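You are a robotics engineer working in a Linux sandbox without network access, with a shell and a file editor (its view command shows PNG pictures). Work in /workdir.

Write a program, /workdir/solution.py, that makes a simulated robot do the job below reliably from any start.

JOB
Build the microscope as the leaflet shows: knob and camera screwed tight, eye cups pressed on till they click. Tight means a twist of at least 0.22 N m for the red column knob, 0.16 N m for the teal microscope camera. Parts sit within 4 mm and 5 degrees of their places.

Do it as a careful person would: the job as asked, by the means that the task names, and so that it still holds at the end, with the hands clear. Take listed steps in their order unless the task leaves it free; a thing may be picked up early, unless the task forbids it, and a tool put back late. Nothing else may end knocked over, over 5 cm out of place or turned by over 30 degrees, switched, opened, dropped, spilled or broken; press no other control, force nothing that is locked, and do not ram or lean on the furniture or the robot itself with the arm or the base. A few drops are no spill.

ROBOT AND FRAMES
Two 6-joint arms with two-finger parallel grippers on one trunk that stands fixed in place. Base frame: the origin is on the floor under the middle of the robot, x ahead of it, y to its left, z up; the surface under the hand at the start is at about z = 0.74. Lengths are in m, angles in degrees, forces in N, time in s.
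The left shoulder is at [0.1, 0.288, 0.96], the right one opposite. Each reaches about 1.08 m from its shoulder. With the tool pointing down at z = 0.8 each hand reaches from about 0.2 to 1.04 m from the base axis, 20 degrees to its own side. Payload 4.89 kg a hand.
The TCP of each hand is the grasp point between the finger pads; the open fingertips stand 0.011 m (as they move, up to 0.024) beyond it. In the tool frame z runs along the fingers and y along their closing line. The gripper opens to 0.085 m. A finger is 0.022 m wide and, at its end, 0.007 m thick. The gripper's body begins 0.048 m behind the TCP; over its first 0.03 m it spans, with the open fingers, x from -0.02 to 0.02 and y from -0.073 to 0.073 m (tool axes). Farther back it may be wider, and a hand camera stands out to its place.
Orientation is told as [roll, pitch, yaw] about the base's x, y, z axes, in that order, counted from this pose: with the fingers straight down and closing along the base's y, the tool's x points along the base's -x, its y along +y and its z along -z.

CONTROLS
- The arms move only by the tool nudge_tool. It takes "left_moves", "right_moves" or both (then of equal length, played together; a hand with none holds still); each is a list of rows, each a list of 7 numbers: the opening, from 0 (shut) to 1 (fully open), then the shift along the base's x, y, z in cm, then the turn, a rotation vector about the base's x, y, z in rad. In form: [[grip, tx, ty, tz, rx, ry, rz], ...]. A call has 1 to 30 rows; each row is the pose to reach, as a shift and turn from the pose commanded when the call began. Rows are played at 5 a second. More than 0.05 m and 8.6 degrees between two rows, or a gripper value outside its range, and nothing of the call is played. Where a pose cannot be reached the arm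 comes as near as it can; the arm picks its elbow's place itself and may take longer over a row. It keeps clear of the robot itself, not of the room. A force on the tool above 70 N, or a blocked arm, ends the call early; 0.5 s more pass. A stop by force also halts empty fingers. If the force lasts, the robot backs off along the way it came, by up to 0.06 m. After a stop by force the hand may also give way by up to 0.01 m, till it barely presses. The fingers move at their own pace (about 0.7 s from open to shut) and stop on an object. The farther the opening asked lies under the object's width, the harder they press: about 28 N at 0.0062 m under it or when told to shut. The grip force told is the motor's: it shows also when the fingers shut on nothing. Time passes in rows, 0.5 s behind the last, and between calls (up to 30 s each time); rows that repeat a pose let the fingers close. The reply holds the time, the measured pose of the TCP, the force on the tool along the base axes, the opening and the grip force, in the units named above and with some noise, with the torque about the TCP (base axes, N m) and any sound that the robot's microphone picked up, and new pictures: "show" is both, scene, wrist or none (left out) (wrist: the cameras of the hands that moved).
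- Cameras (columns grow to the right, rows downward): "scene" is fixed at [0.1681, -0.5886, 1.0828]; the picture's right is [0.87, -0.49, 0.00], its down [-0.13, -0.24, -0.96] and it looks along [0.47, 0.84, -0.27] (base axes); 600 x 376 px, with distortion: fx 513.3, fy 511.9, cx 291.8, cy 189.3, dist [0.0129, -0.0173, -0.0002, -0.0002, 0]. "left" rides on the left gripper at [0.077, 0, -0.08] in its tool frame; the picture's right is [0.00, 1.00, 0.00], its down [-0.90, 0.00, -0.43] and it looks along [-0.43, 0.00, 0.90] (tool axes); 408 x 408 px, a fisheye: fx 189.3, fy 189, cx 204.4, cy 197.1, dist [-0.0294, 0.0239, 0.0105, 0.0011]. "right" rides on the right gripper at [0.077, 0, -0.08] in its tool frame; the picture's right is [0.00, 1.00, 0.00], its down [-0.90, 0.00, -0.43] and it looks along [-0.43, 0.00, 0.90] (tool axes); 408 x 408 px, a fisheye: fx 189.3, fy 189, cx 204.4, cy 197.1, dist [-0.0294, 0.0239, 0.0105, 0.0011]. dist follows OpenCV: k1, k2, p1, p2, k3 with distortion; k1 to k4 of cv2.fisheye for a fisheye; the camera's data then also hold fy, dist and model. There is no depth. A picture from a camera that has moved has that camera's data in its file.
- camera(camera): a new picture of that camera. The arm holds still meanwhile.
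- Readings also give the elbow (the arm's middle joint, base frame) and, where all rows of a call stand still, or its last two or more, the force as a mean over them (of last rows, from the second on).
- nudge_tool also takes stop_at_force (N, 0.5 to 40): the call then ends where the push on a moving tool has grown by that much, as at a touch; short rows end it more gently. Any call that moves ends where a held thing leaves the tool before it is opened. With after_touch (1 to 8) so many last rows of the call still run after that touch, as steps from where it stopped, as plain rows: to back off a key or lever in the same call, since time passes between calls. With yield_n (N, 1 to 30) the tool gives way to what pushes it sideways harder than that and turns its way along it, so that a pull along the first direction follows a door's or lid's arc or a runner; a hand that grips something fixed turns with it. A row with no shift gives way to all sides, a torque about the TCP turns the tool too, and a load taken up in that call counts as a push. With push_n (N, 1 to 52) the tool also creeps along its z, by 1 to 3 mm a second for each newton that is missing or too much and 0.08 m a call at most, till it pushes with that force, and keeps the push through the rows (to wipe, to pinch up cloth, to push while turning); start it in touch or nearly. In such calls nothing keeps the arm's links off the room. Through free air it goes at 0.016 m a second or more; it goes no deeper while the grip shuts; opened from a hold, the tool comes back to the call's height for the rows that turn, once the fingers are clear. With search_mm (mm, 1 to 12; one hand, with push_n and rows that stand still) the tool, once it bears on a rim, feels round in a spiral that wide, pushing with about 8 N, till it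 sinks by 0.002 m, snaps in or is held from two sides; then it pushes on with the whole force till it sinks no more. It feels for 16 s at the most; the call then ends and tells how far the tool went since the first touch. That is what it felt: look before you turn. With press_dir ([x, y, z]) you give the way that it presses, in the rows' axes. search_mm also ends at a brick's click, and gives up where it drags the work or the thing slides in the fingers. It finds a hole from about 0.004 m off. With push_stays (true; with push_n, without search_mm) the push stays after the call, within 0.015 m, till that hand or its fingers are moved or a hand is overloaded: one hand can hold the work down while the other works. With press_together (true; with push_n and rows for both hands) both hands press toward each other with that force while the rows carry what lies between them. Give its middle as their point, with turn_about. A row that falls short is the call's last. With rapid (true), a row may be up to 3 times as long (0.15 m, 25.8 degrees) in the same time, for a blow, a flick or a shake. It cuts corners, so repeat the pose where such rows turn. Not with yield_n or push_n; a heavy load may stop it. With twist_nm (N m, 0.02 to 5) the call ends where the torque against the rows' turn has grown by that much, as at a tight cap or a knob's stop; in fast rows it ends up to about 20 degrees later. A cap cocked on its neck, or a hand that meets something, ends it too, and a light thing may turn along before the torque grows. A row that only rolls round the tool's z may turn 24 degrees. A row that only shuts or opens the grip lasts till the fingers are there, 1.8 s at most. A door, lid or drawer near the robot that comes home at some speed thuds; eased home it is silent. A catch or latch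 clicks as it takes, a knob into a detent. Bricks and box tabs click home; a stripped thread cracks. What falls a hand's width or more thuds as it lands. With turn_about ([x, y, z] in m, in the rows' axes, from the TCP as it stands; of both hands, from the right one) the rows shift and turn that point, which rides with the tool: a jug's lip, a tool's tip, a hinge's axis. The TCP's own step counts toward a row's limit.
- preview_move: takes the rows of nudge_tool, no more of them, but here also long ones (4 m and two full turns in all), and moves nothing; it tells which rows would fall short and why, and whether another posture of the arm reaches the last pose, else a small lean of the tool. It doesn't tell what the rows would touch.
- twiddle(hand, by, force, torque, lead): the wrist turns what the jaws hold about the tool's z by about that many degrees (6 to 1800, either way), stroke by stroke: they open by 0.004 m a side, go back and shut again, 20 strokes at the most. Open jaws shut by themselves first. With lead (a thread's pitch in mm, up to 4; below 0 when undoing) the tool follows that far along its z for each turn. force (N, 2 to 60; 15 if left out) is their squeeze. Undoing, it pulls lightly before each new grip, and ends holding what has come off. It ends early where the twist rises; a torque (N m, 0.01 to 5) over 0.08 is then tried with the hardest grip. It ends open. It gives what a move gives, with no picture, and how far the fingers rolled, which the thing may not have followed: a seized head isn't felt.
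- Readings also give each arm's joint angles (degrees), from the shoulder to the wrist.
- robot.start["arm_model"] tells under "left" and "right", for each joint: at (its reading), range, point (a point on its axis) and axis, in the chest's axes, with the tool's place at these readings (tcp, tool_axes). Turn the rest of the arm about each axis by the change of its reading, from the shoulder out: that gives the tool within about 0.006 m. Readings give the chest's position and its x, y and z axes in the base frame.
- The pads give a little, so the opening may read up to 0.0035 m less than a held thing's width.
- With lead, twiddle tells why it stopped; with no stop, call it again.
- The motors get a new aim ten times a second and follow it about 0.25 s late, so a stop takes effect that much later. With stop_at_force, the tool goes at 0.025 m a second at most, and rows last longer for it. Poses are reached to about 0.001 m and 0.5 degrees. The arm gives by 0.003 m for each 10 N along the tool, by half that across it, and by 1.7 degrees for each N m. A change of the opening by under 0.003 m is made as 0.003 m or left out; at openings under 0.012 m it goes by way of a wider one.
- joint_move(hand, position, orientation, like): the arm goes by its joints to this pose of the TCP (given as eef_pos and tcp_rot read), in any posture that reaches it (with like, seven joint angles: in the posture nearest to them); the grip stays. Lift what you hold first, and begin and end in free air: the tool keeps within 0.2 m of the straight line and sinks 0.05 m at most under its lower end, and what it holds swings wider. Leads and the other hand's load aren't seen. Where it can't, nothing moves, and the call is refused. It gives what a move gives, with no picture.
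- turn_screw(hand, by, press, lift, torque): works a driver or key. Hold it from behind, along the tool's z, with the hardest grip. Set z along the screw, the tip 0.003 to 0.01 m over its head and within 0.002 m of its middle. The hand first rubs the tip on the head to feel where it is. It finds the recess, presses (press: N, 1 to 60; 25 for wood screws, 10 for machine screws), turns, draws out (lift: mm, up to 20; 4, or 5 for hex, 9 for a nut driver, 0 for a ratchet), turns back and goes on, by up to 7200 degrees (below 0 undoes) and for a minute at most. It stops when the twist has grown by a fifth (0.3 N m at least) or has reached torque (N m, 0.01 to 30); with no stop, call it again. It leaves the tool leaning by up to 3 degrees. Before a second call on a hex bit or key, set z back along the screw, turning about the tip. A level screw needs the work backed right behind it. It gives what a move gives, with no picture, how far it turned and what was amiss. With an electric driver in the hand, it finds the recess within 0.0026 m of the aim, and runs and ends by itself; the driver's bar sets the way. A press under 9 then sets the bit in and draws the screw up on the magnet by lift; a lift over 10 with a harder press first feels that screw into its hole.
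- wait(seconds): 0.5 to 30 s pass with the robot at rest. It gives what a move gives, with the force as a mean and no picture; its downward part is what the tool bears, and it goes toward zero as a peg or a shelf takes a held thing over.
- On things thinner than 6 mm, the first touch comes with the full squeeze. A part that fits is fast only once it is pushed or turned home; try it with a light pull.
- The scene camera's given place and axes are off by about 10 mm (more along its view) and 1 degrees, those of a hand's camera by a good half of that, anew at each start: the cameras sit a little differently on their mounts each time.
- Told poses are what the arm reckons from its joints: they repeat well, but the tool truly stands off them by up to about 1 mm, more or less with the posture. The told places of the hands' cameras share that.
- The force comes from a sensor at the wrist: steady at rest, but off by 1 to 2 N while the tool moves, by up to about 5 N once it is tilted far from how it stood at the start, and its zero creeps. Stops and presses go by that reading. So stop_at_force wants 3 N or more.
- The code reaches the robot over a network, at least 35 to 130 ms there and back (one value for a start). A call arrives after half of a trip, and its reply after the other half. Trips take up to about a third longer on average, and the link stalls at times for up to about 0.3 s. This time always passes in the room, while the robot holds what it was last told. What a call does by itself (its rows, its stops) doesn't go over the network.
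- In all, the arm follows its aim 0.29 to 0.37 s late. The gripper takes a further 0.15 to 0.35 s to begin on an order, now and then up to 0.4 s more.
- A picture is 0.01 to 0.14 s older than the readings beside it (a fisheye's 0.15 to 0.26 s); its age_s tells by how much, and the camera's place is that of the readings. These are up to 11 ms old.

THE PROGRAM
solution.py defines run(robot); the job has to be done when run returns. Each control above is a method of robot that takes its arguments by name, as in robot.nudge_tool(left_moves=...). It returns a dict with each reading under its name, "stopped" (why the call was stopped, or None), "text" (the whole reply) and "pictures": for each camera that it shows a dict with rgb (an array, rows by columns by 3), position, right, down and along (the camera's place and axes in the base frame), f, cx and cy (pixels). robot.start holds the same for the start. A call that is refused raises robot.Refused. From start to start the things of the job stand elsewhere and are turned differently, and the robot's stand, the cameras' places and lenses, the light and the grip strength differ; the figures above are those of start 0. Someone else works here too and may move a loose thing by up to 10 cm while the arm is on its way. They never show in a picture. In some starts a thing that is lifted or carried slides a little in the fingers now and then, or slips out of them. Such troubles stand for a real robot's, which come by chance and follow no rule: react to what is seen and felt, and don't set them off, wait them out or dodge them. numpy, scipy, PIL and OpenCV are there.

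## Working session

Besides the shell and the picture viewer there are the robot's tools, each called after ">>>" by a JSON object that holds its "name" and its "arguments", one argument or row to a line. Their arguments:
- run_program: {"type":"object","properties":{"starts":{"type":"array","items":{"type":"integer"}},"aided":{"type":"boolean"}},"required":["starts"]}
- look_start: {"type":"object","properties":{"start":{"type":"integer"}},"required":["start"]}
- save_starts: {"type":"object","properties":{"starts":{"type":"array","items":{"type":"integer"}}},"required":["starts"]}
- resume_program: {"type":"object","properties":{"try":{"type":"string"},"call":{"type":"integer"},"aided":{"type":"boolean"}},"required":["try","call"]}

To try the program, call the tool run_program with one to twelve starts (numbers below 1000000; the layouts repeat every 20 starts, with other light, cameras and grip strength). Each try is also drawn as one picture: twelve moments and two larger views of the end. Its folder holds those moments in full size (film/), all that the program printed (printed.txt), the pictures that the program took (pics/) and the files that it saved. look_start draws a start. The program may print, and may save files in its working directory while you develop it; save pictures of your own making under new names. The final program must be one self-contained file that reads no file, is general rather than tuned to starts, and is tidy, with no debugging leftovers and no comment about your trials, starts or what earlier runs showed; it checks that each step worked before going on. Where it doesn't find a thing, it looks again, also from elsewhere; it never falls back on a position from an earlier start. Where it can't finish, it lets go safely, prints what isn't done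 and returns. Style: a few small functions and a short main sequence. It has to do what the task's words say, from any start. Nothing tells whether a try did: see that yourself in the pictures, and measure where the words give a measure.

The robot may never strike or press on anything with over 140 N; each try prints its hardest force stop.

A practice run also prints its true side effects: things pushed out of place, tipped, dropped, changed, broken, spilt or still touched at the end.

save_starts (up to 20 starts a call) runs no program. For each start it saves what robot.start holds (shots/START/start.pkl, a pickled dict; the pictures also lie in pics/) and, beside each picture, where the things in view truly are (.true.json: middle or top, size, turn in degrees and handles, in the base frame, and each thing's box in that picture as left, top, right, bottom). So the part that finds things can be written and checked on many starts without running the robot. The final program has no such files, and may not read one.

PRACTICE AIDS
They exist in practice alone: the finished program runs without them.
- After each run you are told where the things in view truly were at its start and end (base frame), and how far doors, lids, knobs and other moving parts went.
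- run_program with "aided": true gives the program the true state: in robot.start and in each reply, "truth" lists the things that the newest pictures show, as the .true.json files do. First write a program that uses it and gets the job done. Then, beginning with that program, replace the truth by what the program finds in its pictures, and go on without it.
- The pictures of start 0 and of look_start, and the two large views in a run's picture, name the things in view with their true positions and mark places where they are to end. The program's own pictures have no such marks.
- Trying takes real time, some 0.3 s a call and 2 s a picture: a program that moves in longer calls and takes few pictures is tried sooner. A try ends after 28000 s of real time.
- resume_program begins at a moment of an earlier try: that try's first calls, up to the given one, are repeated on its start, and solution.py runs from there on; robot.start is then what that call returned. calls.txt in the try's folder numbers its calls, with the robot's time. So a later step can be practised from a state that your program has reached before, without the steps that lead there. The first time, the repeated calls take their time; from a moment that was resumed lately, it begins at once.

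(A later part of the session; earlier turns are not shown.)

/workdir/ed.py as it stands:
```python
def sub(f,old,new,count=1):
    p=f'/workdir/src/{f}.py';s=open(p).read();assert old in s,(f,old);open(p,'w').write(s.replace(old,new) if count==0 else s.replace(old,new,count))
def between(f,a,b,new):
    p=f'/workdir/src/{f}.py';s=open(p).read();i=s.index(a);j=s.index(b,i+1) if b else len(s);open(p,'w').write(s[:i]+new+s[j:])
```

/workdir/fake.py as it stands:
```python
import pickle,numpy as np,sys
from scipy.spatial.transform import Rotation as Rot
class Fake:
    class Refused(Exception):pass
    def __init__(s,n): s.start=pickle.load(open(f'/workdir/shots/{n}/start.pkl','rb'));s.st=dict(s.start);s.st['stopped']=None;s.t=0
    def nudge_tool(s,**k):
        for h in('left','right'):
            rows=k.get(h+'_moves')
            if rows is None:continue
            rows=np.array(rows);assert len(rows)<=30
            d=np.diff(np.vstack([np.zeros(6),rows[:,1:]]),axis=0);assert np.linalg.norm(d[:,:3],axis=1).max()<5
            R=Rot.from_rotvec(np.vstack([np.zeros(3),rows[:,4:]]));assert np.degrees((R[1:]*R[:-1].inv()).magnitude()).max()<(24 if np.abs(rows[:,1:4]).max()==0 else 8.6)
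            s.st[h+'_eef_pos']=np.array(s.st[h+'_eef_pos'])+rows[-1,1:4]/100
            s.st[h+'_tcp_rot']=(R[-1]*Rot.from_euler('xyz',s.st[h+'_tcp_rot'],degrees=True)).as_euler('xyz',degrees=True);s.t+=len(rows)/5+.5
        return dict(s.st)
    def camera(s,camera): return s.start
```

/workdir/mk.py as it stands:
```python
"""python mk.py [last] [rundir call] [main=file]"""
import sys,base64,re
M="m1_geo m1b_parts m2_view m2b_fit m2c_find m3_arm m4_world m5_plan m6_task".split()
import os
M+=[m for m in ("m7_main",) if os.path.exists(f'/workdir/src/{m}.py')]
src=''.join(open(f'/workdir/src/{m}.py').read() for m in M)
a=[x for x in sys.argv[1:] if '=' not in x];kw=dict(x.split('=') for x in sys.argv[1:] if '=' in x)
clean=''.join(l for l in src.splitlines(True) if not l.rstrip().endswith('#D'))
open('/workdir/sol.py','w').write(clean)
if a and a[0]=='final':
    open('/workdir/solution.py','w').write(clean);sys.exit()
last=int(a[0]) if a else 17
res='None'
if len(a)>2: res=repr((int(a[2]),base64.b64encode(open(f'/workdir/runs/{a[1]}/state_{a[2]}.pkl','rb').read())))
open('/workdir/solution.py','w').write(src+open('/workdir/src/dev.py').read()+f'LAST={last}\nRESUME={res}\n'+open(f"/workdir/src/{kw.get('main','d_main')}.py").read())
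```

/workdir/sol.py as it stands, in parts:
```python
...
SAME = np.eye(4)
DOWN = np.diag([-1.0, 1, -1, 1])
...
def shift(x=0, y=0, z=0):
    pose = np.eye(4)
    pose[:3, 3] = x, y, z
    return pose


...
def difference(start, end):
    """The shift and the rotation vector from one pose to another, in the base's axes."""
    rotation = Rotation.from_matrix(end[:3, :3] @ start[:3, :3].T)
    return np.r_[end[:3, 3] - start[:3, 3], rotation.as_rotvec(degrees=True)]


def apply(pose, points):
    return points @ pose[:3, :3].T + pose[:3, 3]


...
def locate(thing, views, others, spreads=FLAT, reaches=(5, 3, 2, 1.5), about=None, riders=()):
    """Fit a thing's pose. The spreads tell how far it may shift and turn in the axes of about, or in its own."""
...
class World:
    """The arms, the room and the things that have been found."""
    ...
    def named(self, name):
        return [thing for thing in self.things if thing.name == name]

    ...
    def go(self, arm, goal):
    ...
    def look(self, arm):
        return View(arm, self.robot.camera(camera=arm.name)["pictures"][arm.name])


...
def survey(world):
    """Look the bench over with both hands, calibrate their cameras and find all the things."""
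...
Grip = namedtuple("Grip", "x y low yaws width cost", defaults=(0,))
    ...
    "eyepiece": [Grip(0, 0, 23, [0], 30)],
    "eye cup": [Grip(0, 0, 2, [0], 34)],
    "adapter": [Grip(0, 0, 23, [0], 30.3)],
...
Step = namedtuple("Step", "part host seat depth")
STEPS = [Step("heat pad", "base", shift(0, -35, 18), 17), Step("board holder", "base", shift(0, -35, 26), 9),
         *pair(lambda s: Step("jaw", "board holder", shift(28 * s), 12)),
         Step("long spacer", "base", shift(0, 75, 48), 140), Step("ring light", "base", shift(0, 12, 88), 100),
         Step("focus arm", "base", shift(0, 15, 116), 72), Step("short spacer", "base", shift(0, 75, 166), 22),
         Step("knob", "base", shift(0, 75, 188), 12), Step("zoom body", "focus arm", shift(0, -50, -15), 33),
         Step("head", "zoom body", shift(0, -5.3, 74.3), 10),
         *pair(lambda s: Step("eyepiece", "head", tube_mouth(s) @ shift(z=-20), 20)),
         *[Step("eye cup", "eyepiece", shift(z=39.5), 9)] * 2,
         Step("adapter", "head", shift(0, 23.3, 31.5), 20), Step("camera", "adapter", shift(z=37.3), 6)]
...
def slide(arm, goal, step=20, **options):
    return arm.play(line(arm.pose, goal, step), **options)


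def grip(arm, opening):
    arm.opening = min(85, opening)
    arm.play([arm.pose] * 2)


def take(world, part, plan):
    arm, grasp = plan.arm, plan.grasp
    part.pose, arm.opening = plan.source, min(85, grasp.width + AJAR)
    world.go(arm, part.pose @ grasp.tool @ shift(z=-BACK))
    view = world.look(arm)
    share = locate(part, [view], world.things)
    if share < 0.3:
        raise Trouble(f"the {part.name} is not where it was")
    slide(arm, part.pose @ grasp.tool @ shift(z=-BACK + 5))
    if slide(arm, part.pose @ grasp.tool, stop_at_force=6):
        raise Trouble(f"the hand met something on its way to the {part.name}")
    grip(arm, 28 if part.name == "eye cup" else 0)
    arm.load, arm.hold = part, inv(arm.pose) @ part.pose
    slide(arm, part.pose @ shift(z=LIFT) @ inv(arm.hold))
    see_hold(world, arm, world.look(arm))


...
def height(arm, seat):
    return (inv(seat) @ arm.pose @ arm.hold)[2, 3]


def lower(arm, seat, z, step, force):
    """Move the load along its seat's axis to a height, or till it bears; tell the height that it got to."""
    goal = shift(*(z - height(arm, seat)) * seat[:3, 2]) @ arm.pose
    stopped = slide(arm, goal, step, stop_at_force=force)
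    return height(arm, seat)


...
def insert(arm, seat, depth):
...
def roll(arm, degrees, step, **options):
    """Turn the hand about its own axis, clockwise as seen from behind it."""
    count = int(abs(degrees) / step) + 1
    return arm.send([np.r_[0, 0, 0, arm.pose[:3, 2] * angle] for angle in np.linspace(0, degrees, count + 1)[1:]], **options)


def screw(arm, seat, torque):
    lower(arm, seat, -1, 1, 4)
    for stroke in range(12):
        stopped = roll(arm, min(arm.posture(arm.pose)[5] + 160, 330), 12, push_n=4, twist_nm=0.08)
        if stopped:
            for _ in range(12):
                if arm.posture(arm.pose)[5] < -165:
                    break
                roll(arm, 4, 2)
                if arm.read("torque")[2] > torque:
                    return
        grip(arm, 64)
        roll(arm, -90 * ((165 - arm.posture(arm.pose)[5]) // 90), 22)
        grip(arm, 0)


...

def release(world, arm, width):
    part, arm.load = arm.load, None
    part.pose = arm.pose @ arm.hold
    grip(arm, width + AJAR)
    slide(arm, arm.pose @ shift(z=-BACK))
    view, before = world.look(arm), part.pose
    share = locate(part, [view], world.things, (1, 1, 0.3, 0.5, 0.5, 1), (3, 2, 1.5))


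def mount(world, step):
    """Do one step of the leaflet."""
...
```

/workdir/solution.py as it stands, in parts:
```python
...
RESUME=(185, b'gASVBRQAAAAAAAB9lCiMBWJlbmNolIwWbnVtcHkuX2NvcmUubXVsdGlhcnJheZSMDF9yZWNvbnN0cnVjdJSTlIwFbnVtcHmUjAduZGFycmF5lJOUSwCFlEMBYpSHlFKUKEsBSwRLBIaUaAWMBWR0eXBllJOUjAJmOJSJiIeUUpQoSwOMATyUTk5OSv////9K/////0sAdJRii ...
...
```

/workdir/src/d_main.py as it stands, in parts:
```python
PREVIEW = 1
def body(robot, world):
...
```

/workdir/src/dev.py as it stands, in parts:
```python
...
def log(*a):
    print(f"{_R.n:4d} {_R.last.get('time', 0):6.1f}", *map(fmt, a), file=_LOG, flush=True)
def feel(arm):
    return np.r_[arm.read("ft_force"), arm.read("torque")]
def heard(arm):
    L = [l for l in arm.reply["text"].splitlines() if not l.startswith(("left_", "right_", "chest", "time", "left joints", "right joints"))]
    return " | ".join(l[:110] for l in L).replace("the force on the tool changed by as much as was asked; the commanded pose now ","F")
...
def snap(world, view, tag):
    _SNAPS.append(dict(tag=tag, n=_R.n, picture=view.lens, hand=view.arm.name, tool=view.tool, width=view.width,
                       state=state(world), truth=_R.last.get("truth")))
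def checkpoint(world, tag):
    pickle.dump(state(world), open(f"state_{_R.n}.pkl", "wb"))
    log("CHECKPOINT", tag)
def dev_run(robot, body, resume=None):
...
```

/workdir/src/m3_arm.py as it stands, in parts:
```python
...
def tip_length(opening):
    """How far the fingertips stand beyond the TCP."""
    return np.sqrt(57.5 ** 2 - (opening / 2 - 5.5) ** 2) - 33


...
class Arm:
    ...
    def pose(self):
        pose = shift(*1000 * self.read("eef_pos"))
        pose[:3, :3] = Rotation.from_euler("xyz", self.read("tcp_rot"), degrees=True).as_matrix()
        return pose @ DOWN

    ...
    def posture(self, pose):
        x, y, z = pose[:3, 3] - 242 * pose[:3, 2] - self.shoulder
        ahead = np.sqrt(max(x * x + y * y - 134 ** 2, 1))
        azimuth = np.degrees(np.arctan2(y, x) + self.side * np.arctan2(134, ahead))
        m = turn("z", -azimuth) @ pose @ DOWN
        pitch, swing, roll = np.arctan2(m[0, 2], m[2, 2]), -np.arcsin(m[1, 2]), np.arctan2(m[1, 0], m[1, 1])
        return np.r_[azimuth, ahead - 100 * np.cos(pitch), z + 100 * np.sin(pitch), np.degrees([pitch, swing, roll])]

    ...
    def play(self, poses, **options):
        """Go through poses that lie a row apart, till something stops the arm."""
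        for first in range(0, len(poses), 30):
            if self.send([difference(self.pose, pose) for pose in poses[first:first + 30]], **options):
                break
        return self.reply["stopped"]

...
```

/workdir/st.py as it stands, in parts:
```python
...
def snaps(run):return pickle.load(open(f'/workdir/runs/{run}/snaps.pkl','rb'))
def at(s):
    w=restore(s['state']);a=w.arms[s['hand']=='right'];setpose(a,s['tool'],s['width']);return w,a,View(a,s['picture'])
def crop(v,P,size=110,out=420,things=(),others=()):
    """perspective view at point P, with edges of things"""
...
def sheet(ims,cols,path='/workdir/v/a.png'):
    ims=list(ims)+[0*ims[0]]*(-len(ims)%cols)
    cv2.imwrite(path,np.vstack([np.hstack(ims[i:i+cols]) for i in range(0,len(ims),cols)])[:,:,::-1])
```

View /workdir/v/a.png

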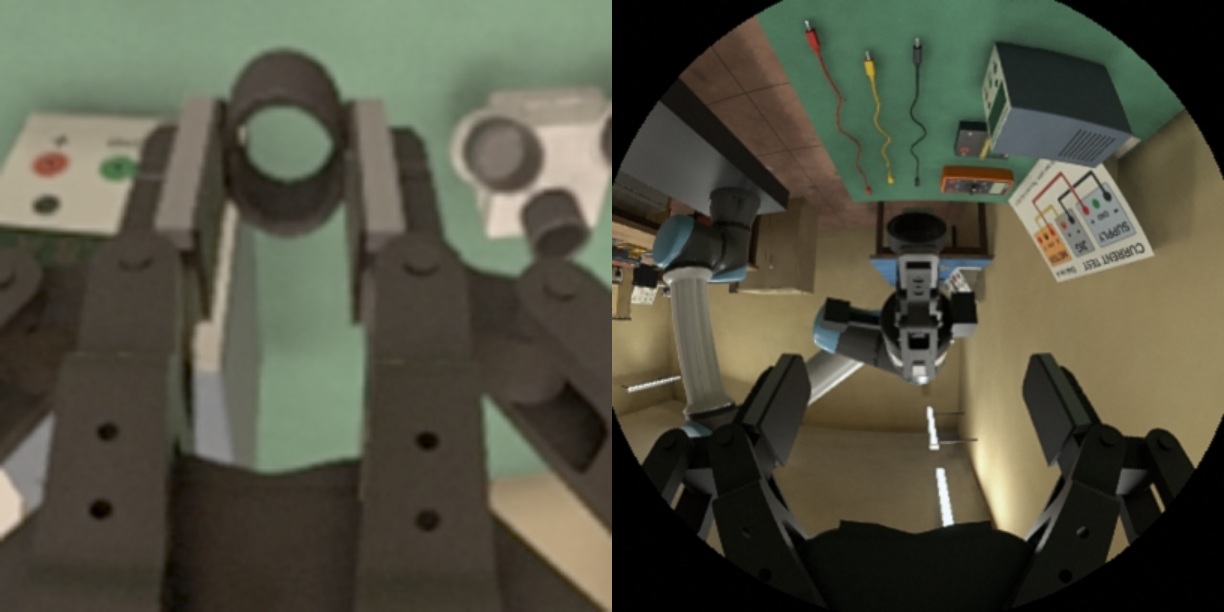

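```bash
cd /workdir && export OMP_NUM_THREADS=1 OPENBLAS_NUM_THREADS=1 && python - <<'EOF'
from ed import *
sub('m5_plan','"eye cup": [Grip(0, 0, 2, [0], 34)]','"eye cup": [Grip(0, 12.5, 8.5, [0], 8.5)]')
sub('m6_task','*[Step("eye cup", "eyepiece", shift(z=39.5), 9)] * 2','*[Step("eye cup", "eyepiece", shift(z=41.5), 7)] * 2')
sub('m6_task','grip(arm, 28 if part.name == "eye cup" else 0)','grip(arm, 0)')
between('m6_task','def screw(','def release(','''def regrip(arm, seat):
    """Open the hand, turn it back by whole quarter turns and grip again at the same height."""
    spot = arm.pose[:3, 3]
    grip(arm, 64)
    roll(arm, -90 * ((165 - arm.posture(arm.pose)[5]) // 90), 22)
    arm.opening = 0
    arm.play([shift(*spot - arm.pose[:3, 3]) @ arm.pose] * 2)
    log("regrip", arm.posture(arm.pose)[5], arm.width, feel(arm))  #D


def screw(arm, seat, torque):
    lower(arm, seat, -1, 1, 4)
    for stroke in range(12 if torque > 0.25 else 6):
        stopped = roll(arm, min(arm.posture(arm.pose)[5] + 160, 330), 12, push_n=3, twist_nm=0.15)
        log("stroke", difference(SAME, inv(seat) @ arm.pose @ arm.hold), arm.posture(arm.pose)[5], feel(arm), heard(arm))  #D
        if stopped:
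            for twist in (0.15, 0.2, 0.25, 0.3, 0.3):
                regrip(arm, seat)
                roll(arm, 40, 2, twist_nm=twist)
                log("tight", twist, height(arm, seat), arm.posture(arm.pose)[5], feel(arm), arm.width, heard(arm))  #D
            return
        regrip(arm, seat)
    for push in (10, 20, 30, 40, 40):
        roll(arm, 45, 3, push_n=push, twist_nm=0.2)
        log("pushed", push, height(arm, seat), arm.posture(arm.pose)[5], feel(arm), arm.width, heard(arm))  #D


def press(world, arm, cup):
    grip(arm, 26)
    start = arm.pose
    rest = cup @ shift(z=12.8) @ inv(cup)
    spin = shift(*cup[:3, 3])
    spin[:3, :3] = start[:3, :3]
    goal = shift(*cup[:3, 2] * 12.8) @ spin @ shift(z=-tip_length(26))
    slide(arm, goal @ shift(z=-12))
    for force in (5, 10, 15, 22, 30):
        stopped = slide(arm, goal @ shift(z=12), 1, stop_at_force=force)
        log("press", force, (inv(cup) @ arm.pose)[:3, 3] - [0, 0, tip_length(26) + 12.8], feel(arm), heard(arm))  #D
    slide(arm, start)
    snap(world, world.look(arm), "pressed")  #D


''')
sub('m6_task','lower(arm, seat, -1, 1, 4)\n    else','lower(arm, seat, -1, 1, 6)\n    else')
sub('d_main','PREVIEW = 1','PREVIEW = 0')
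EOF
cat > src/d_exp.py <<'EOF'
def body(robot, world):
    if world is None:
        world = World(robot)
        survey(world)
        pickle.dump([dict(v.lens, hand=v.arm.name, tool=v.tool, width=v.width) for v in world.views], open("views.pkl", "wb"))
    arm = world.builder
    near = lambda name: min(world.named(name), key=lambda t: norm(t.pose[:3, 3] - [600, 150, 740]))
    for step in (STEPS[13], STEPS[15], STEPS[16], STEPS[8]):
        if step.host in ("eyepiece", "head"):
            world.built.insert(0, near(step.host))
            world.go(arm, shift(*world.built[0].pose[:3, 3] + [0, 0, 130]) @ DOWN)
            locate(world.built[0], [world.look(arm)], world.things)
        world.built = [t for t in world.things if t.name == step.host and (t in world.built or t.name == "base")]
        checkpoint(world, "==== " + step.part)
        try:
            mount(world, step)
        except Trouble as t:
            log("TROUBLE", t)
            if arm.load: raise
    checkpoint(world, "end")
def run(robot):
    dev_run(robot, body, RESUME)
EOF
python mk.py 17 main=d_exp && python smoke.py 11; tail -3 /tmp/smoke/log.txt; grep "plan\|TROU" /tmp/smoke/log.txt
```

```text
calls 190 cpu 5
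 187  371.5 pushed 40 -1.00 -115.00 [0.00 0.00 0.00 0.00 0.00 0.00] 0.00 
 190    0.0 released 0.80 [0.00 0.00 0.00 0.00 0.00 0.00]
 190    0.0 CHECKPOINT end
  37    0.0 plan 0.19 [0.00 12.50 32.99 0.00 0.00 0.00] 8.50
  63    0.0 plan 0.00 [0.00 0.00 46.68 0.00 0.00 0.00] 30.30
  78    0.0 plan 0.00 [0.00 0.00 45.92 0.00 0.00 0.00] 37.80
 122    0.0 plan 0.00 [0.00 0.00 26.38 0.00 0.00 0.00] 33.60
```

>>> {"name": "run_program", "arguments": {
  "starts": [111,101]
}}

```text
start 111: the program ran to its end; ended at 455 s after 190 calls; force stops 0; side effects: none; picture: runs/012_start111/film.png
truly, at the start (base frame, m): microscope base middle [0.557, 0.348, 0.84], turned -92.0 degrees; white heat pad middle [0.723, 0.191, 0.744], turned -87.0 degrees; blue board holder middle [0.442, 0.546, 0.746], turned 97.0 degrees; beige jaw middle [0.425, 0.719, 0.752], turned -43.0 degrees; beige jaw middle [0.389, 0.434, 0.752], turned -168.0 degrees; long spacer middle [0.476, 0.163, 0.76], turned -153.0 degrees; ring light middle [0.571, 0.668, 0.754], turned 88.0 degrees; focus arm middle [0.578, 0.559, 0.765], turned -100.0 degrees; short spacer middle [0.388, 0.137, 0.751], turned 3.0 degrees; zoom body middle [0.613, 0.181, 0.782], turned -89.0 degrees; binocular head middle [0.788, 0.004, 0.77], turned -35.0 degrees; eyepiece middle [0.641, 0.081, 0.764], turned -30.0 degrees; eyepiece middle [0.534, 0.18, 0.764], turned -173.0 degrees; camera adapter middle [0.417, -0.012, 0.761], turned -86.0 degrees; red column knob middle [0.524, 0.007, 0.748], turned -174.0 degrees; rubber eye cup middle [0.377, 0.23, 0.747], turned -116.0 degrees
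truly, at the end (base frame, m): microscope base middle [0.557, 0.348, 0.84], turned -92.0 degrees; white heat pad middle [0.723, 0.191, 0.744], turned -87.0 degrees; blue board holder middle [0.442, 0.546, 0.746], turned 97.0 degrees; beige jaw middle [0.425, 0.719, 0.752], turned -43.0 degrees; beige jaw middle [0.389, 0.434, 0.752], turned -168.0 degrees; long spacer middle [0.476, 0.163, 0.76], turned -153.0 degrees; ring light middle [0.571, 0.668, 0.754], turned 88.0 degrees; focus arm middle [0.578, 0.559, 0.765], turned -100.0 degrees; short spacer middle [0.388, 0.137, 0.751], turned 3.0 degrees; zoom body middle [0.613, 0.181, 0.782], turned -89.0 degrees; binocular head middle [0.789, 0.004, 0.77], turned -38.0 degrees; eyepiece middle [0.641, 0.081, 0.764], turned -30.0 degrees; eyepiece middle [0.534, 0.181, 0.764], turned -173.0 degrees; camera adapter middle [0.804, 0.023, 0.793], turned -67.0 degrees; red column knob middle [0.632, 0.345, 0.937], turned -131.0 degrees; rubber eye cup middle [0.534, 0.181, 0.79], turned -97.0 degrees
calls 190 cpu 52

start 101: the program ran to its end; ended at 175 s after 67 calls; force stops 0; side effects: ms zoom is still touched; picture: runs/012_start101/film.png
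truly, at the start (base frame, m): microscope base middle [0.653, 0.303, 0.84], turned -85.0 degrees; white heat pad middle [0.76, 0.15, 0.744], turned -164.0 degrees; blue board holder middle [0.502, 0.549, 0.746], turned -159.0 degrees; beige jaw middle [0.469, 0.654, 0.752], turned -5.0 degrees; beige jaw middle [0.497, 0.394, 0.752], turned -90.0 degrees; long spacer middle [0.482, 0.331, 0.76], turned 155.0 degrees; ring light middle [0.652, 0.626, 0.754], turned 7.0 degrees; focus arm middle [0.695, 0.48, 0.765], turned -88.0 degrees; short spacer middle [0.49, -0.063, 0.751], turned 22.0 degrees; zoom body middle [0.629, 0.132, 0.782], turned -117.0 degrees; binocular head middle [0.704, 0.006, 0.77], turned -33.0 degrees; eyepiece middle [0.781, -0.113, 0.764], turned -41.0 degrees; eyepiece middle [0.669, -0.129, 0.764], turned -107.0 degrees; camera adapter middle [0.54, 0.164, 0.761], turned 47.0 degrees; red column knob middle [0.543, 0.061, 0.748], turned -75.0 degrees; rubber eye cup middle [0.589, -0.123, 0.747], turned -129.0 degrees
truly, at the end (base frame, m): microscope base middle [0.653, 0.303, 0.84], turned -85.0 degrees; white heat pad middle [0.76, 0.15, 0.744], turned -164.0 degrees; beige jaw middle [0.497, 0.394, 0.752], turned -90.0 degrees; long spacer middle [0.482, 0.331, 0.76], turned 155.0 degrees; ring light middle [0.652, 0.626, 0.754], turned 7.0 degrees; focus arm middle [0.695, 0.48, 0.765], turned -88.0 degrees; short spacer middle [0.49, -0.063, 0.751], turned 22.0 degrees; zoom body middle [0.577, 0.123, 0.782], turned -119.0 degrees; binocular head middle [0.704, 0.006, 0.77], turned -33.0 degrees; eyepiece middle [0.671, -0.13, 0.764], turned -107.0 degrees; camera adapter middle [0.54, 0.164, 0.761], turned 47.0 degrees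; red column knob middle [0.543, 0.061, 0.748], turned -75.0 degrees; rubber eye cup middle [0.589, -0.123, 0.747], turned -129.0 degrees; rubber eye cup middle [0.671, -0.13, 0.79], turned -176.0 degrees; teal microscope camera middle [0.602, -0.008, 0.759], turned 97.0 degrees; red banana plug middle [0.46, -0.146, 0.746], turned -90.0 degrees
Traceback (most recent call last):
  File "solution.py", line 1152, in dev_run
    body(_R, world)
    ~~~~^^^^^^^^^^^
  File "solution.py", line 1175, in body
    mount(world, step)
    ~~~~~^^^^^^^^^^^^^
  File "solution.py", line 1065, in mount
    host = hosts[sum(thing.name == step.part for thing in world.built) % len(hosts)]
                 ~~~~~~~~~~~~~~~~~~~~~~~~~~~~~~~~~~~~~~~~~~~~~~~~~~~~~~^~~~~~~~~~~~
ZeroDivisionError: integer modulo by zero

calls 67 cpu 47
```

```bash
cd /workdir; for r in 111 101; do tail -n +19 runs/012_start$r/log.txt | cut -c1-230 | grep -v "reached\|hold free\|^  *File\|^    [a-z~]"; done
```

```text
  35  100.9 adjust 0.74 [-1.21 6.61 4.97 -0.38 -0.30 -0.93]
  37  116.6 CHECKPOINT ==== eye cup
  37  116.6 plan 0.02 [0.00 12.50 32.99 0.00 0.00 0.00] 8.50
  39  119.1 before grasp 0.75 [0.16 0.23 0.00 0.00 0.00 0.00]
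  42  125.4 gripped 5.50 [42.50] [-0.10 0.20 0.10 -0.09 0.01 0.00] [-0.40 -0.52 0.09 -0.34 -0.12 -0.29]
  44  126.7 hold flat 0.13 [-0.36 0.19 0.00 -0.00 0.00 -0.00]
  46  128.8 hold flat 0.58 [-1.34 0.71 -0.00 -0.00 -0.00 0.00]
  46  128.8 stack 0.49 [0.30 -0.03 0.00 0.00 0.00 -0.00]
  48  131.4 CHECKPOINT aimed
  49  134.5 lower -1 at [0.57 -0.06 1.58 0.10 0.00 0.24] [0.60 0.00 1.30 -0.02 0.05 0.00] stopped in row 12 (left hand): Fl
  52  137.7 released 0.67 [-0.97 0.31 -0.03 -0.02 -0.04 -0.00]
  55  143.9 press 5 [0.02 -0.13 3.59] [0.20 -0.10 1.00 -0.02 0.03 0.00] stopped in row 12 (left hand): Fl
  56  145.9 press 10 [0.72 -0.06 3.29] [0.30 -0.10 1.00 0.00 0.03 0.01] stopped in row 7 (left hand): Fli
  57  148.3 press 15 [0.63 -0.17 2.59] [0.60 0.10 -0.50 -0.03 0.07 0.00] heard: snap | stopped in row 9 (left hand): Fli
  58  151.3 press 22 [1.65 -0.38 2.29] [0.60 -0.90 2.50 0.03 0.07 0.00] stopped in row 12 (left hand): Fl
  59  154.8 press 30 [1.43 -1.31 3.59] [-0.30 -2.70 7.60 -0.23 0.12 0.01] stopped in row 14 (left hand): Fl
  63  159.3 CHECKPOINT ==== adapter
  63  159.3 plan 0.00 [0.00 0.00 46.68 0.00 0.00 0.00] 30.30
  65  162.8 before grasp 0.64 [1.17 1.38 0.00 0.00 0.00 0.01]
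  68  169.1 gripped 29.50 [43.90] [0.50 -0.20 -0.50 -0.01 0.07 0.01] [-0.40 -0.04 -0.12 0.28 0.06 0.05]
  70  170.6 hold flat 0.78 [-0.51 0.47 -0.00 -0.00 -0.00 0.00]
  72  174.8 hold flat 0.74 [-0.47 0.44 0.00 0.00 0.00 0.00]
  72  174.8 stack 0.72 [0.23 0.05 0.00 0.00 0.00 0.16]
  74  177.7 CHECKPOINT aimed
  75  184.1 lower -3 at [-0.22 -0.35 0.40 0.00 0.20 -0.22] [0.30 0.10 0.70 -0.01 -0.02 0.00] stopped in row 27 (left hand): Fl
  78  187.1 released 0.77 [-0.25 -0.10 -0.02 0.00 -0.03 0.00]
  78  187.1 CHECKPOINT ==== camera
  78  187.1 plan 0.02 [0.00 0.00 45.92 0.00 0.00 0.00] 37.80
  80  190.3 before grasp 0.50 [0.61 -0.95 0.00 0.00 0.00 -1.85]
  83  196.6 gripped 37.90 [44.00] [0.00 -0.10 0.00 0.03 0.03 0.02] [0.31 0.17 -0.68 0.07 -0.07 0.06]
  85  198.0 hold flat 0.76 [0.64 0.06 0.00 0.00 0.00 -0.00]
  87  201.2 hold flat 0.63 [0.74 0.02 0.00 -0.00 0.00 0.00]
  87  201.2 stack 0.69 [0.34 -0.31 0.00 0.00 -0.00 -0.00]
  89  204.1 CHECKPOINT aimed
  90  206.4 lower -1 at [0.08 0.21 3.32 -0.30 -0.07 -0.49] [0.30 0.30 0.60 0.01 0.00 0.00] stopped in row 9 (left hand): Fli
  91  209.9 stroke [0.02 -0.23 3.22 -0.24 -0.57 -158.09] -159.92 [-2.00 1.90 3.20 0.24 0.24 0.04] 
  94  216.8 regrip 110.05 37.90 [-0.20 0.00 -0.30 0.00 0.02 0.00]
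  95  222.1 stroke [1.35 -0.29 3.03 -0.27 -1.15 -158.28] -160.26 [0.30 0.90 4.10 0.11 -0.02 0.03] 
  98  229.3 regrip 110.28 37.90 [0.40 0.00 -0.40 -0.02 0.06 0.00]
  99  234.7 stroke [0.81 -0.40 2.32 -0.15 -0.27 -158.29] -160.03 [-0.10 0.20 3.40 -0.05 0.01 0.03] 
 102  241.6 regrip 109.95 37.90 [0.00 0.40 0.30 -0.08 -0.02 -0.02]
 103  246.9 stroke [0.96 0.11 2.62 -0.26 -0.43 -158.29] -160.11 [0.30 0.80 2.40 0.11 -0.05 0.03] 
 106  253.0 regrip 110.06 37.90 [0.50 -0.60 -1.10 0.03 -0.04 0.00]
 107  258.2 stroke [2.63 0.63 2.13 0.15 -0.35 -158.29] -160.11 [1.60 0.50 2.80 0.25 -0.14 0.03] 
 110  264.9 regrip 109.80 37.90 [0.50 -0.40 -0.80 0.05 0.05 0.00]
 111  270.2 stroke [1.59 0.13 1.72 -0.26 -0.43 -158.29] -160.11 [-0.10 0.20 3.00 0.04 0.01 0.02] 
 114  276.6 regrip 110.26 37.90 [0.40 0.00 -1.00 -0.01 0.04 -0.01]
 115  280.5 pushed 10 1.13 65.44 [1.50 -0.80 10.00 0.17 0.08 0.04] 37.90 
 116  284.4 pushed 20 0.93 20.42 [-2.30 -0.60 21.30 0.17 0.22 0.04] 37.90 
 117  288.3 pushed 30 0.63 -24.65 [-1.30 -1.60 27.70 -0.07 0.18 0.05] 37.90 
 118  292.2 pushed 40 -9.76 -69.50 [-6.00 -0.80 36.20 -0.04 0.39 0.06] 37.90 
 119  296.1 pushed 40 -21.04 -114.44 [-4.80 -0.40 36.90 0.20 0.14 0.06] 37.90 
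 122  300.4 released 0.19 [0.33 0.12 0.02 -0.03 0.04 -0.02]
 122  300.4 CHECKPOINT ==== knob
 122  300.4 plan 0.00 [0.00 0.00 26.38 0.00 0.00 0.00] 33.60
 124  304.6 before grasp 0.86 [0.11 -0.22 0.00 0.00 0.00 -0.00]
 127  310.7 gripped 33.60 [43.80] [0.50 -0.10 -0.50 0.01 0.04 0.02] [-0.33 0.26 -0.22 0.06 0.31 0.21]
 129  311.9 hold flat 0.71 [0.22 0.30 0.00 -0.00 0.00 -0.00]
 131  316.2 hold flat 0.70 [0.23 0.34 0.00 0.00 0.00 0.00]
 131  316.2 stack 0.54 [-0.01 -0.10 0.00 0.00 0.00 0.04]
 133  319.0 CHECKPOINT aimed
 134  321.1 lower -1 at [-0.34 0.28 7.80 0.10 -0.10 -0.38] [-1.50 -0.80 -0.50 0.01 0.07 -0.01] stopped in row 7 (left hand): Fli
 135  324.6 stroke [0.83 -0.34 7.10 0.56 0.21 -166.18] -159.64 [-4.80 -0.30 2.80 -0.01 0.16 0.05] 
 138  331.5 regrip 110.14 33.60 [2.20 1.90 -0.60 0.02 0.00 -0.04]
 139  337.6 stroke [1.36 -0.42 5.41 1.20 -0.16 -166.97] -160.52 [0.00 -0.10 2.10 0.04 -0.02 0.04] 
 142  344.4 regrip 109.64 33.60 [1.80 0.60 -0.30 0.04 0.03 -0.02]
 143  349.7 stroke [1.32 -0.27 4.51 0.61 -0.22 -166.28] -159.89 [0.50 0.30 3.40 0.15 0.16 0.03] 
 146  356.3 regrip 110.21 33.60 [-3.60 1.60 -0.50 -0.02 0.11 0.00]
 147  361.6 stroke [1.02 -0.35 3.11 1.16 0.13 -166.67] -160.13 [-2.20 -2.10 3.20 0.04 0.24 0.04] 
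 150  368.9 regrip 110.03 33.60 [0.30 0.10 -0.30 -0.03 0.03 -0.03]
 151  374.2 stroke [1.47 -0.10 2.41 1.03 -0.03 -166.57] -160.12 [2.10 2.00 3.90 0.15 0.16 0.02] 
 154  381.3 regrip 109.94 33.60 [0.80 0.20 -0.40 -0.01 0.07 -0.01]
 155  386.6 stroke [1.35 -0.22 1.40 0.44 0.05 -166.68] -160.23 [0.50 -0.60 4.30 0.09 0.19 0.04] 
 158  393.7 regrip 110.21 33.60 [0.20 -0.70 -0.20 0.09 0.06 -0.02]
 159  399.1 stroke [1.28 -0.28 0.00 0.69 0.37 -166.68] -160.10 [0.30 -0.50 2.90 0.05 0.04 0.03] 
 162  405.7 regrip 109.88 33.60 [0.30 -0.20 -0.80 0.02 0.06 -0.01]
 163  411.8 stroke [1.13 -0.09 -0.80 0.40 0.34 -166.48] -159.95 [0.10 -0.50 2.00 0.06 0.04 0.04] 
 166  418.3 regrip 110.04 33.60 [0.30 -0.40 0.00 0.03 0.07 -0.03]
 167  420.7 stroke [-0.68 -0.07 -1.49 -0.18 0.69 13.02] 19.48 [0.50 -0.40 -0.20 0.02 0.10 -0.17] stopped in row 10 (left hand): the torque grew by the amount asked; the commanded pose is now the measured one
 170  425.8 regrip 109.92 33.60 [-0.10 -0.80 -0.30 0.06 0.07 -0.02]
 171  426.8 tight 0.15 -1.49 108.73 [0.60 -0.30 0.00 0.07 0.09 -0.16] 33.60 stopped in row 2 (left hand): the torque grew by the amount asked; the commanded pose is now the measured one
 174  431.5 regrip 109.20 33.60 [0.50 -0.60 0.40 0.09 0.10 -0.03]
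 175  432.7 tight 0.20 -1.39 106.11 [0.30 -0.20 -0.50 0.05 0.06 -0.22] 33.60 stopped in row 3 (left hand): the torque grew by the amount asked; the commanded pose is now the measured one
 178  436.8 regrip 106.71 33.60 [0.40 -0.30 -0.20 0.04 0.04 -0.02]
 179  438.1 tight 0.25 -1.29 102.92 [0.20 -0.50 -0.40 0.09 0.02 -0.15] 33.60 stopped in row 3 (left hand): the torque grew by the amount asked; the commanded pose is now the measured one
 182  443.0 regrip 103.32 33.60 [-0.10 -0.70 -0.60 0.11 -0.03 -0.04]
 183  445.8 tight 0.30 -1.19 93.25 [-0.10 -0.60 -0.30 0.14 0.00 -0.30] 33.60 stopped in row 7 (left hand): the torque grew by the amount asked; the commanded pose is now the measured one
 186  450.4 regrip 93.75 33.60 [0.10 -1.00 -0.50 0.16 0.01 0.00]
 187  451.5 tight 0.30 -1.09 92.24 [0.00 0.00 -0.40 0.05 0.01 -0.31] 33.60 stopped in row 3 (left hand): the torque grew by the amount asked; the commanded pose is now the measured one
 190  454.9 released 0.69 [0.32 0.09 0.03 -0.01 0.04 0.00]
 190  454.9 CHECKPOINT end
  35  102.8 adjust 0.76 [1.86 -3.26 -1.39 0.51 -0.08 -0.00]
  37  118.4 CHECKPOINT ==== eye cup
  37  118.4 plan 0.02 [0.00 12.50 32.99 0.00 0.00 0.00] 8.50
  39  122.1 before grasp 0.81 [0.17 0.54 0.00 0.00 0.00 0.01]
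  42  128.6 gripped 6.00 [41.50] [0.40 0.10 0.70 0.00 0.09 -0.01] [-0.14 0.54 -0.01 -0.17 0.15 -0.19]
  44  130.2 hold flat 0.20 [-0.51 0.09 0.00 -0.00 0.00 0.00]
  46  134.8 hold flat 0.15 [-0.17 0.07 -0.00 0.00 -0.00 0.00]
  46  134.8 stack 0.52 [-0.09 -0.26 0.00 0.00 0.00 -0.00]
  48  137.5 CHECKPOINT aimed
  49  140.2 lower -1 at [0.07 0.20 4.76 0.20 0.10 -0.10] [0.10 0.00 0.10 0.05 0.02 0.00] stopped in row 10 (left hand): Fl
  52  143.6 released 0.59 [-0.78 -0.16 -0.05 0.02 -0.08 -0.00]
  55  150.2 press 5 [-0.15 -0.67 3.09] [0.60 0.20 2.10 0.00 0.11 0.02] stopped in row 13 (left hand): Fl
  56  152.4 press 10 [0.29 -0.42 3.09] [0.10 0.10 2.50 0.00 0.08 0.01] stopped in row 8 (left hand): Fli
  57  155.2 press 15 [0.70 0.06 3.09] [-0.20 0.30 3.70 0.00 0.11 0.02] stopped in row 11 (left hand): Fl
  58  159.3 press 22 [1.20 -0.00 2.19] [-0.30 0.10 2.90 0.02 0.16 0.02] heard: snap | stopped in row 17 (left hand): Fl
  59  163.3 press 30 [1.66 -0.20 1.29] [-3.00 0.90 26.30 0.00 0.20 0.01] 
  63  166.9 CHECKPOINT ==== adapter
  63  166.9 plan 0.00 [0.00 0.00 46.68 0.00 0.00 0.00] 30.30
  65  170.2 before grasp 0.65 [0.44 0.25 0.00 0.00 0.00 0.00]
  67  175.2 TROUBLE the hand met something on its way to the adapter
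  67  175.2 CHECKPOINT ==== camera
  67  175.2 Traceback (most recent call last):
                 ~~~~~~~~~~~~~~~~~~~~~~~~~~~~~~~~~~~~~~~~~~~~~~~~~~~~~~^~~~~~~~~~~~
ZeroDivisionError: integer modulo by zero
```

View /workdir/runs/012_start101/film.png

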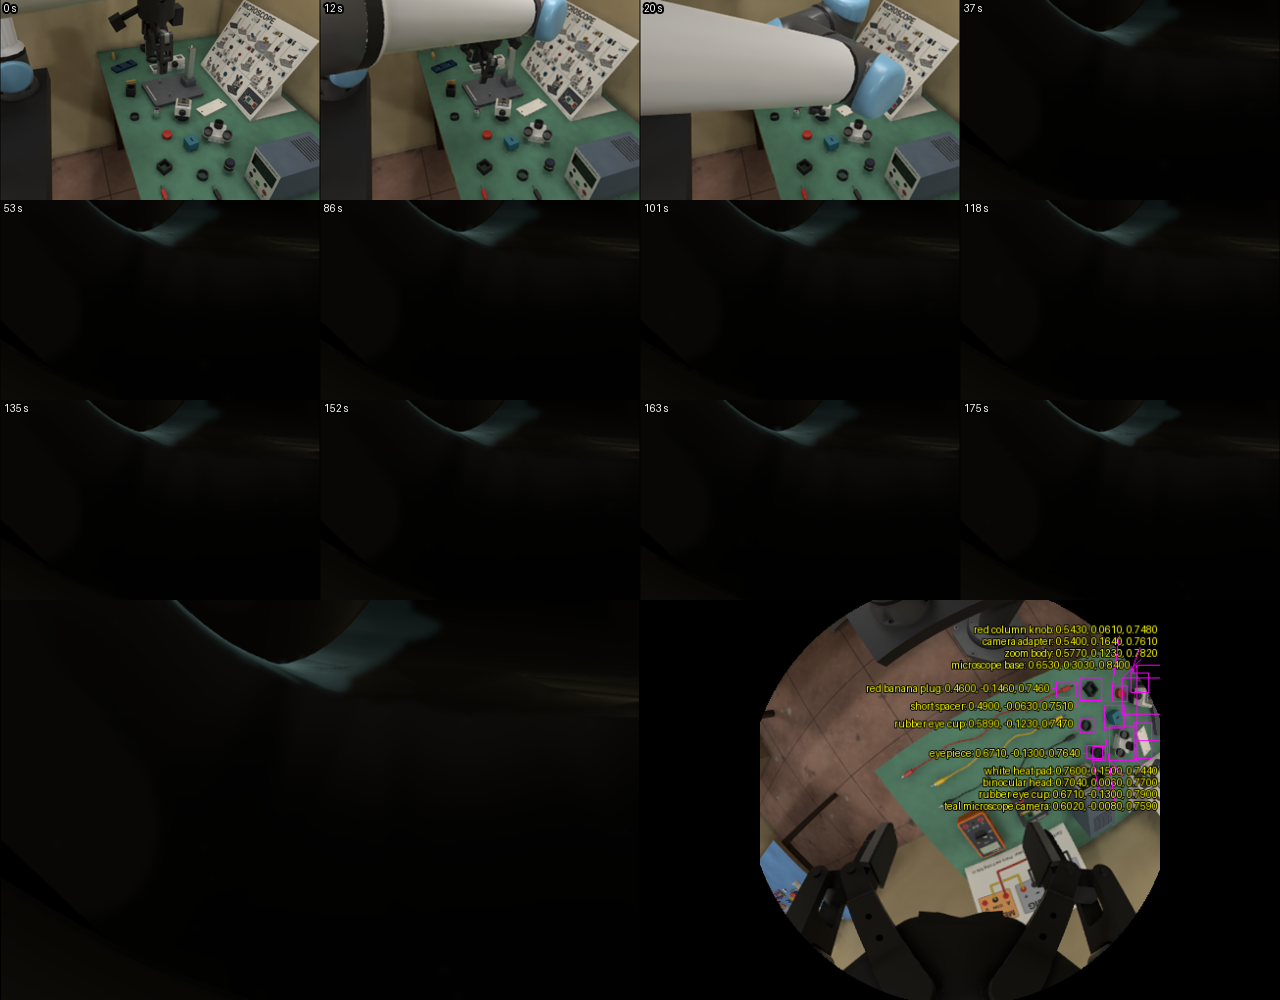

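```bash
cd /workdir && export OMP_NUM_THREADS=1 OPENBLAS_NUM_THREADS=1 && cat > t.py <<'EOF'
from st import *
L=snaps('012_start111');S_={(s['n'],s['tag']):s for s in L}
y=lambda k:difference(DOWN,S_[k]['tool'])[5]
print(-86+y((78,'post'))-y((65,'pre')))
ims=[]
w,a,v=at(S_[122,'post']);t=w.named('camera')[0];B=w.named('adapter')[0].pose;best=[]
for z in range(-2,8,2):
    t.pose=shift(*(apply(B,np.array([0,0,37.3+z]))-t.pose[:3,3]))@t.pose
    best.append((locate(t,[v],w.things,(.3,.3,3,0,0,3)),t.pose))
q,t.pose=max(best,key=lambda b:b[0]);print(q,difference(SAME,inv(B)@t.pose))
ims.append(crop(v,apply(t.pose,np.array([0,0,20]))))
for run,k in(('012_start111',(44,'hold')),('012_start111',(46,'hold')),('012_start101',(46,'hold')),('012_start111',(61,'pressed')),('012_start101',(65,'pre'))):
    w,a,v=at({(s['n'],s['tag']):s for s in snaps(run)}[k]);t=min(w.named('eye cup' if k[0]<65 else 'adapter'),key=lambda t:norm(t.pose[:3,3]-a.pose[:3,3]))
    ims.append(crop(v,apply(t.pose,np.array([0,0,10])),70 if k[0]<65 else 200,things=[t]))
sheet(ims,3)
EOF
python t.py
```

```text
-73.1997760577618
0.43238217 [   0.22    0.18   36.69    1.8     0.75 -114.91]
```

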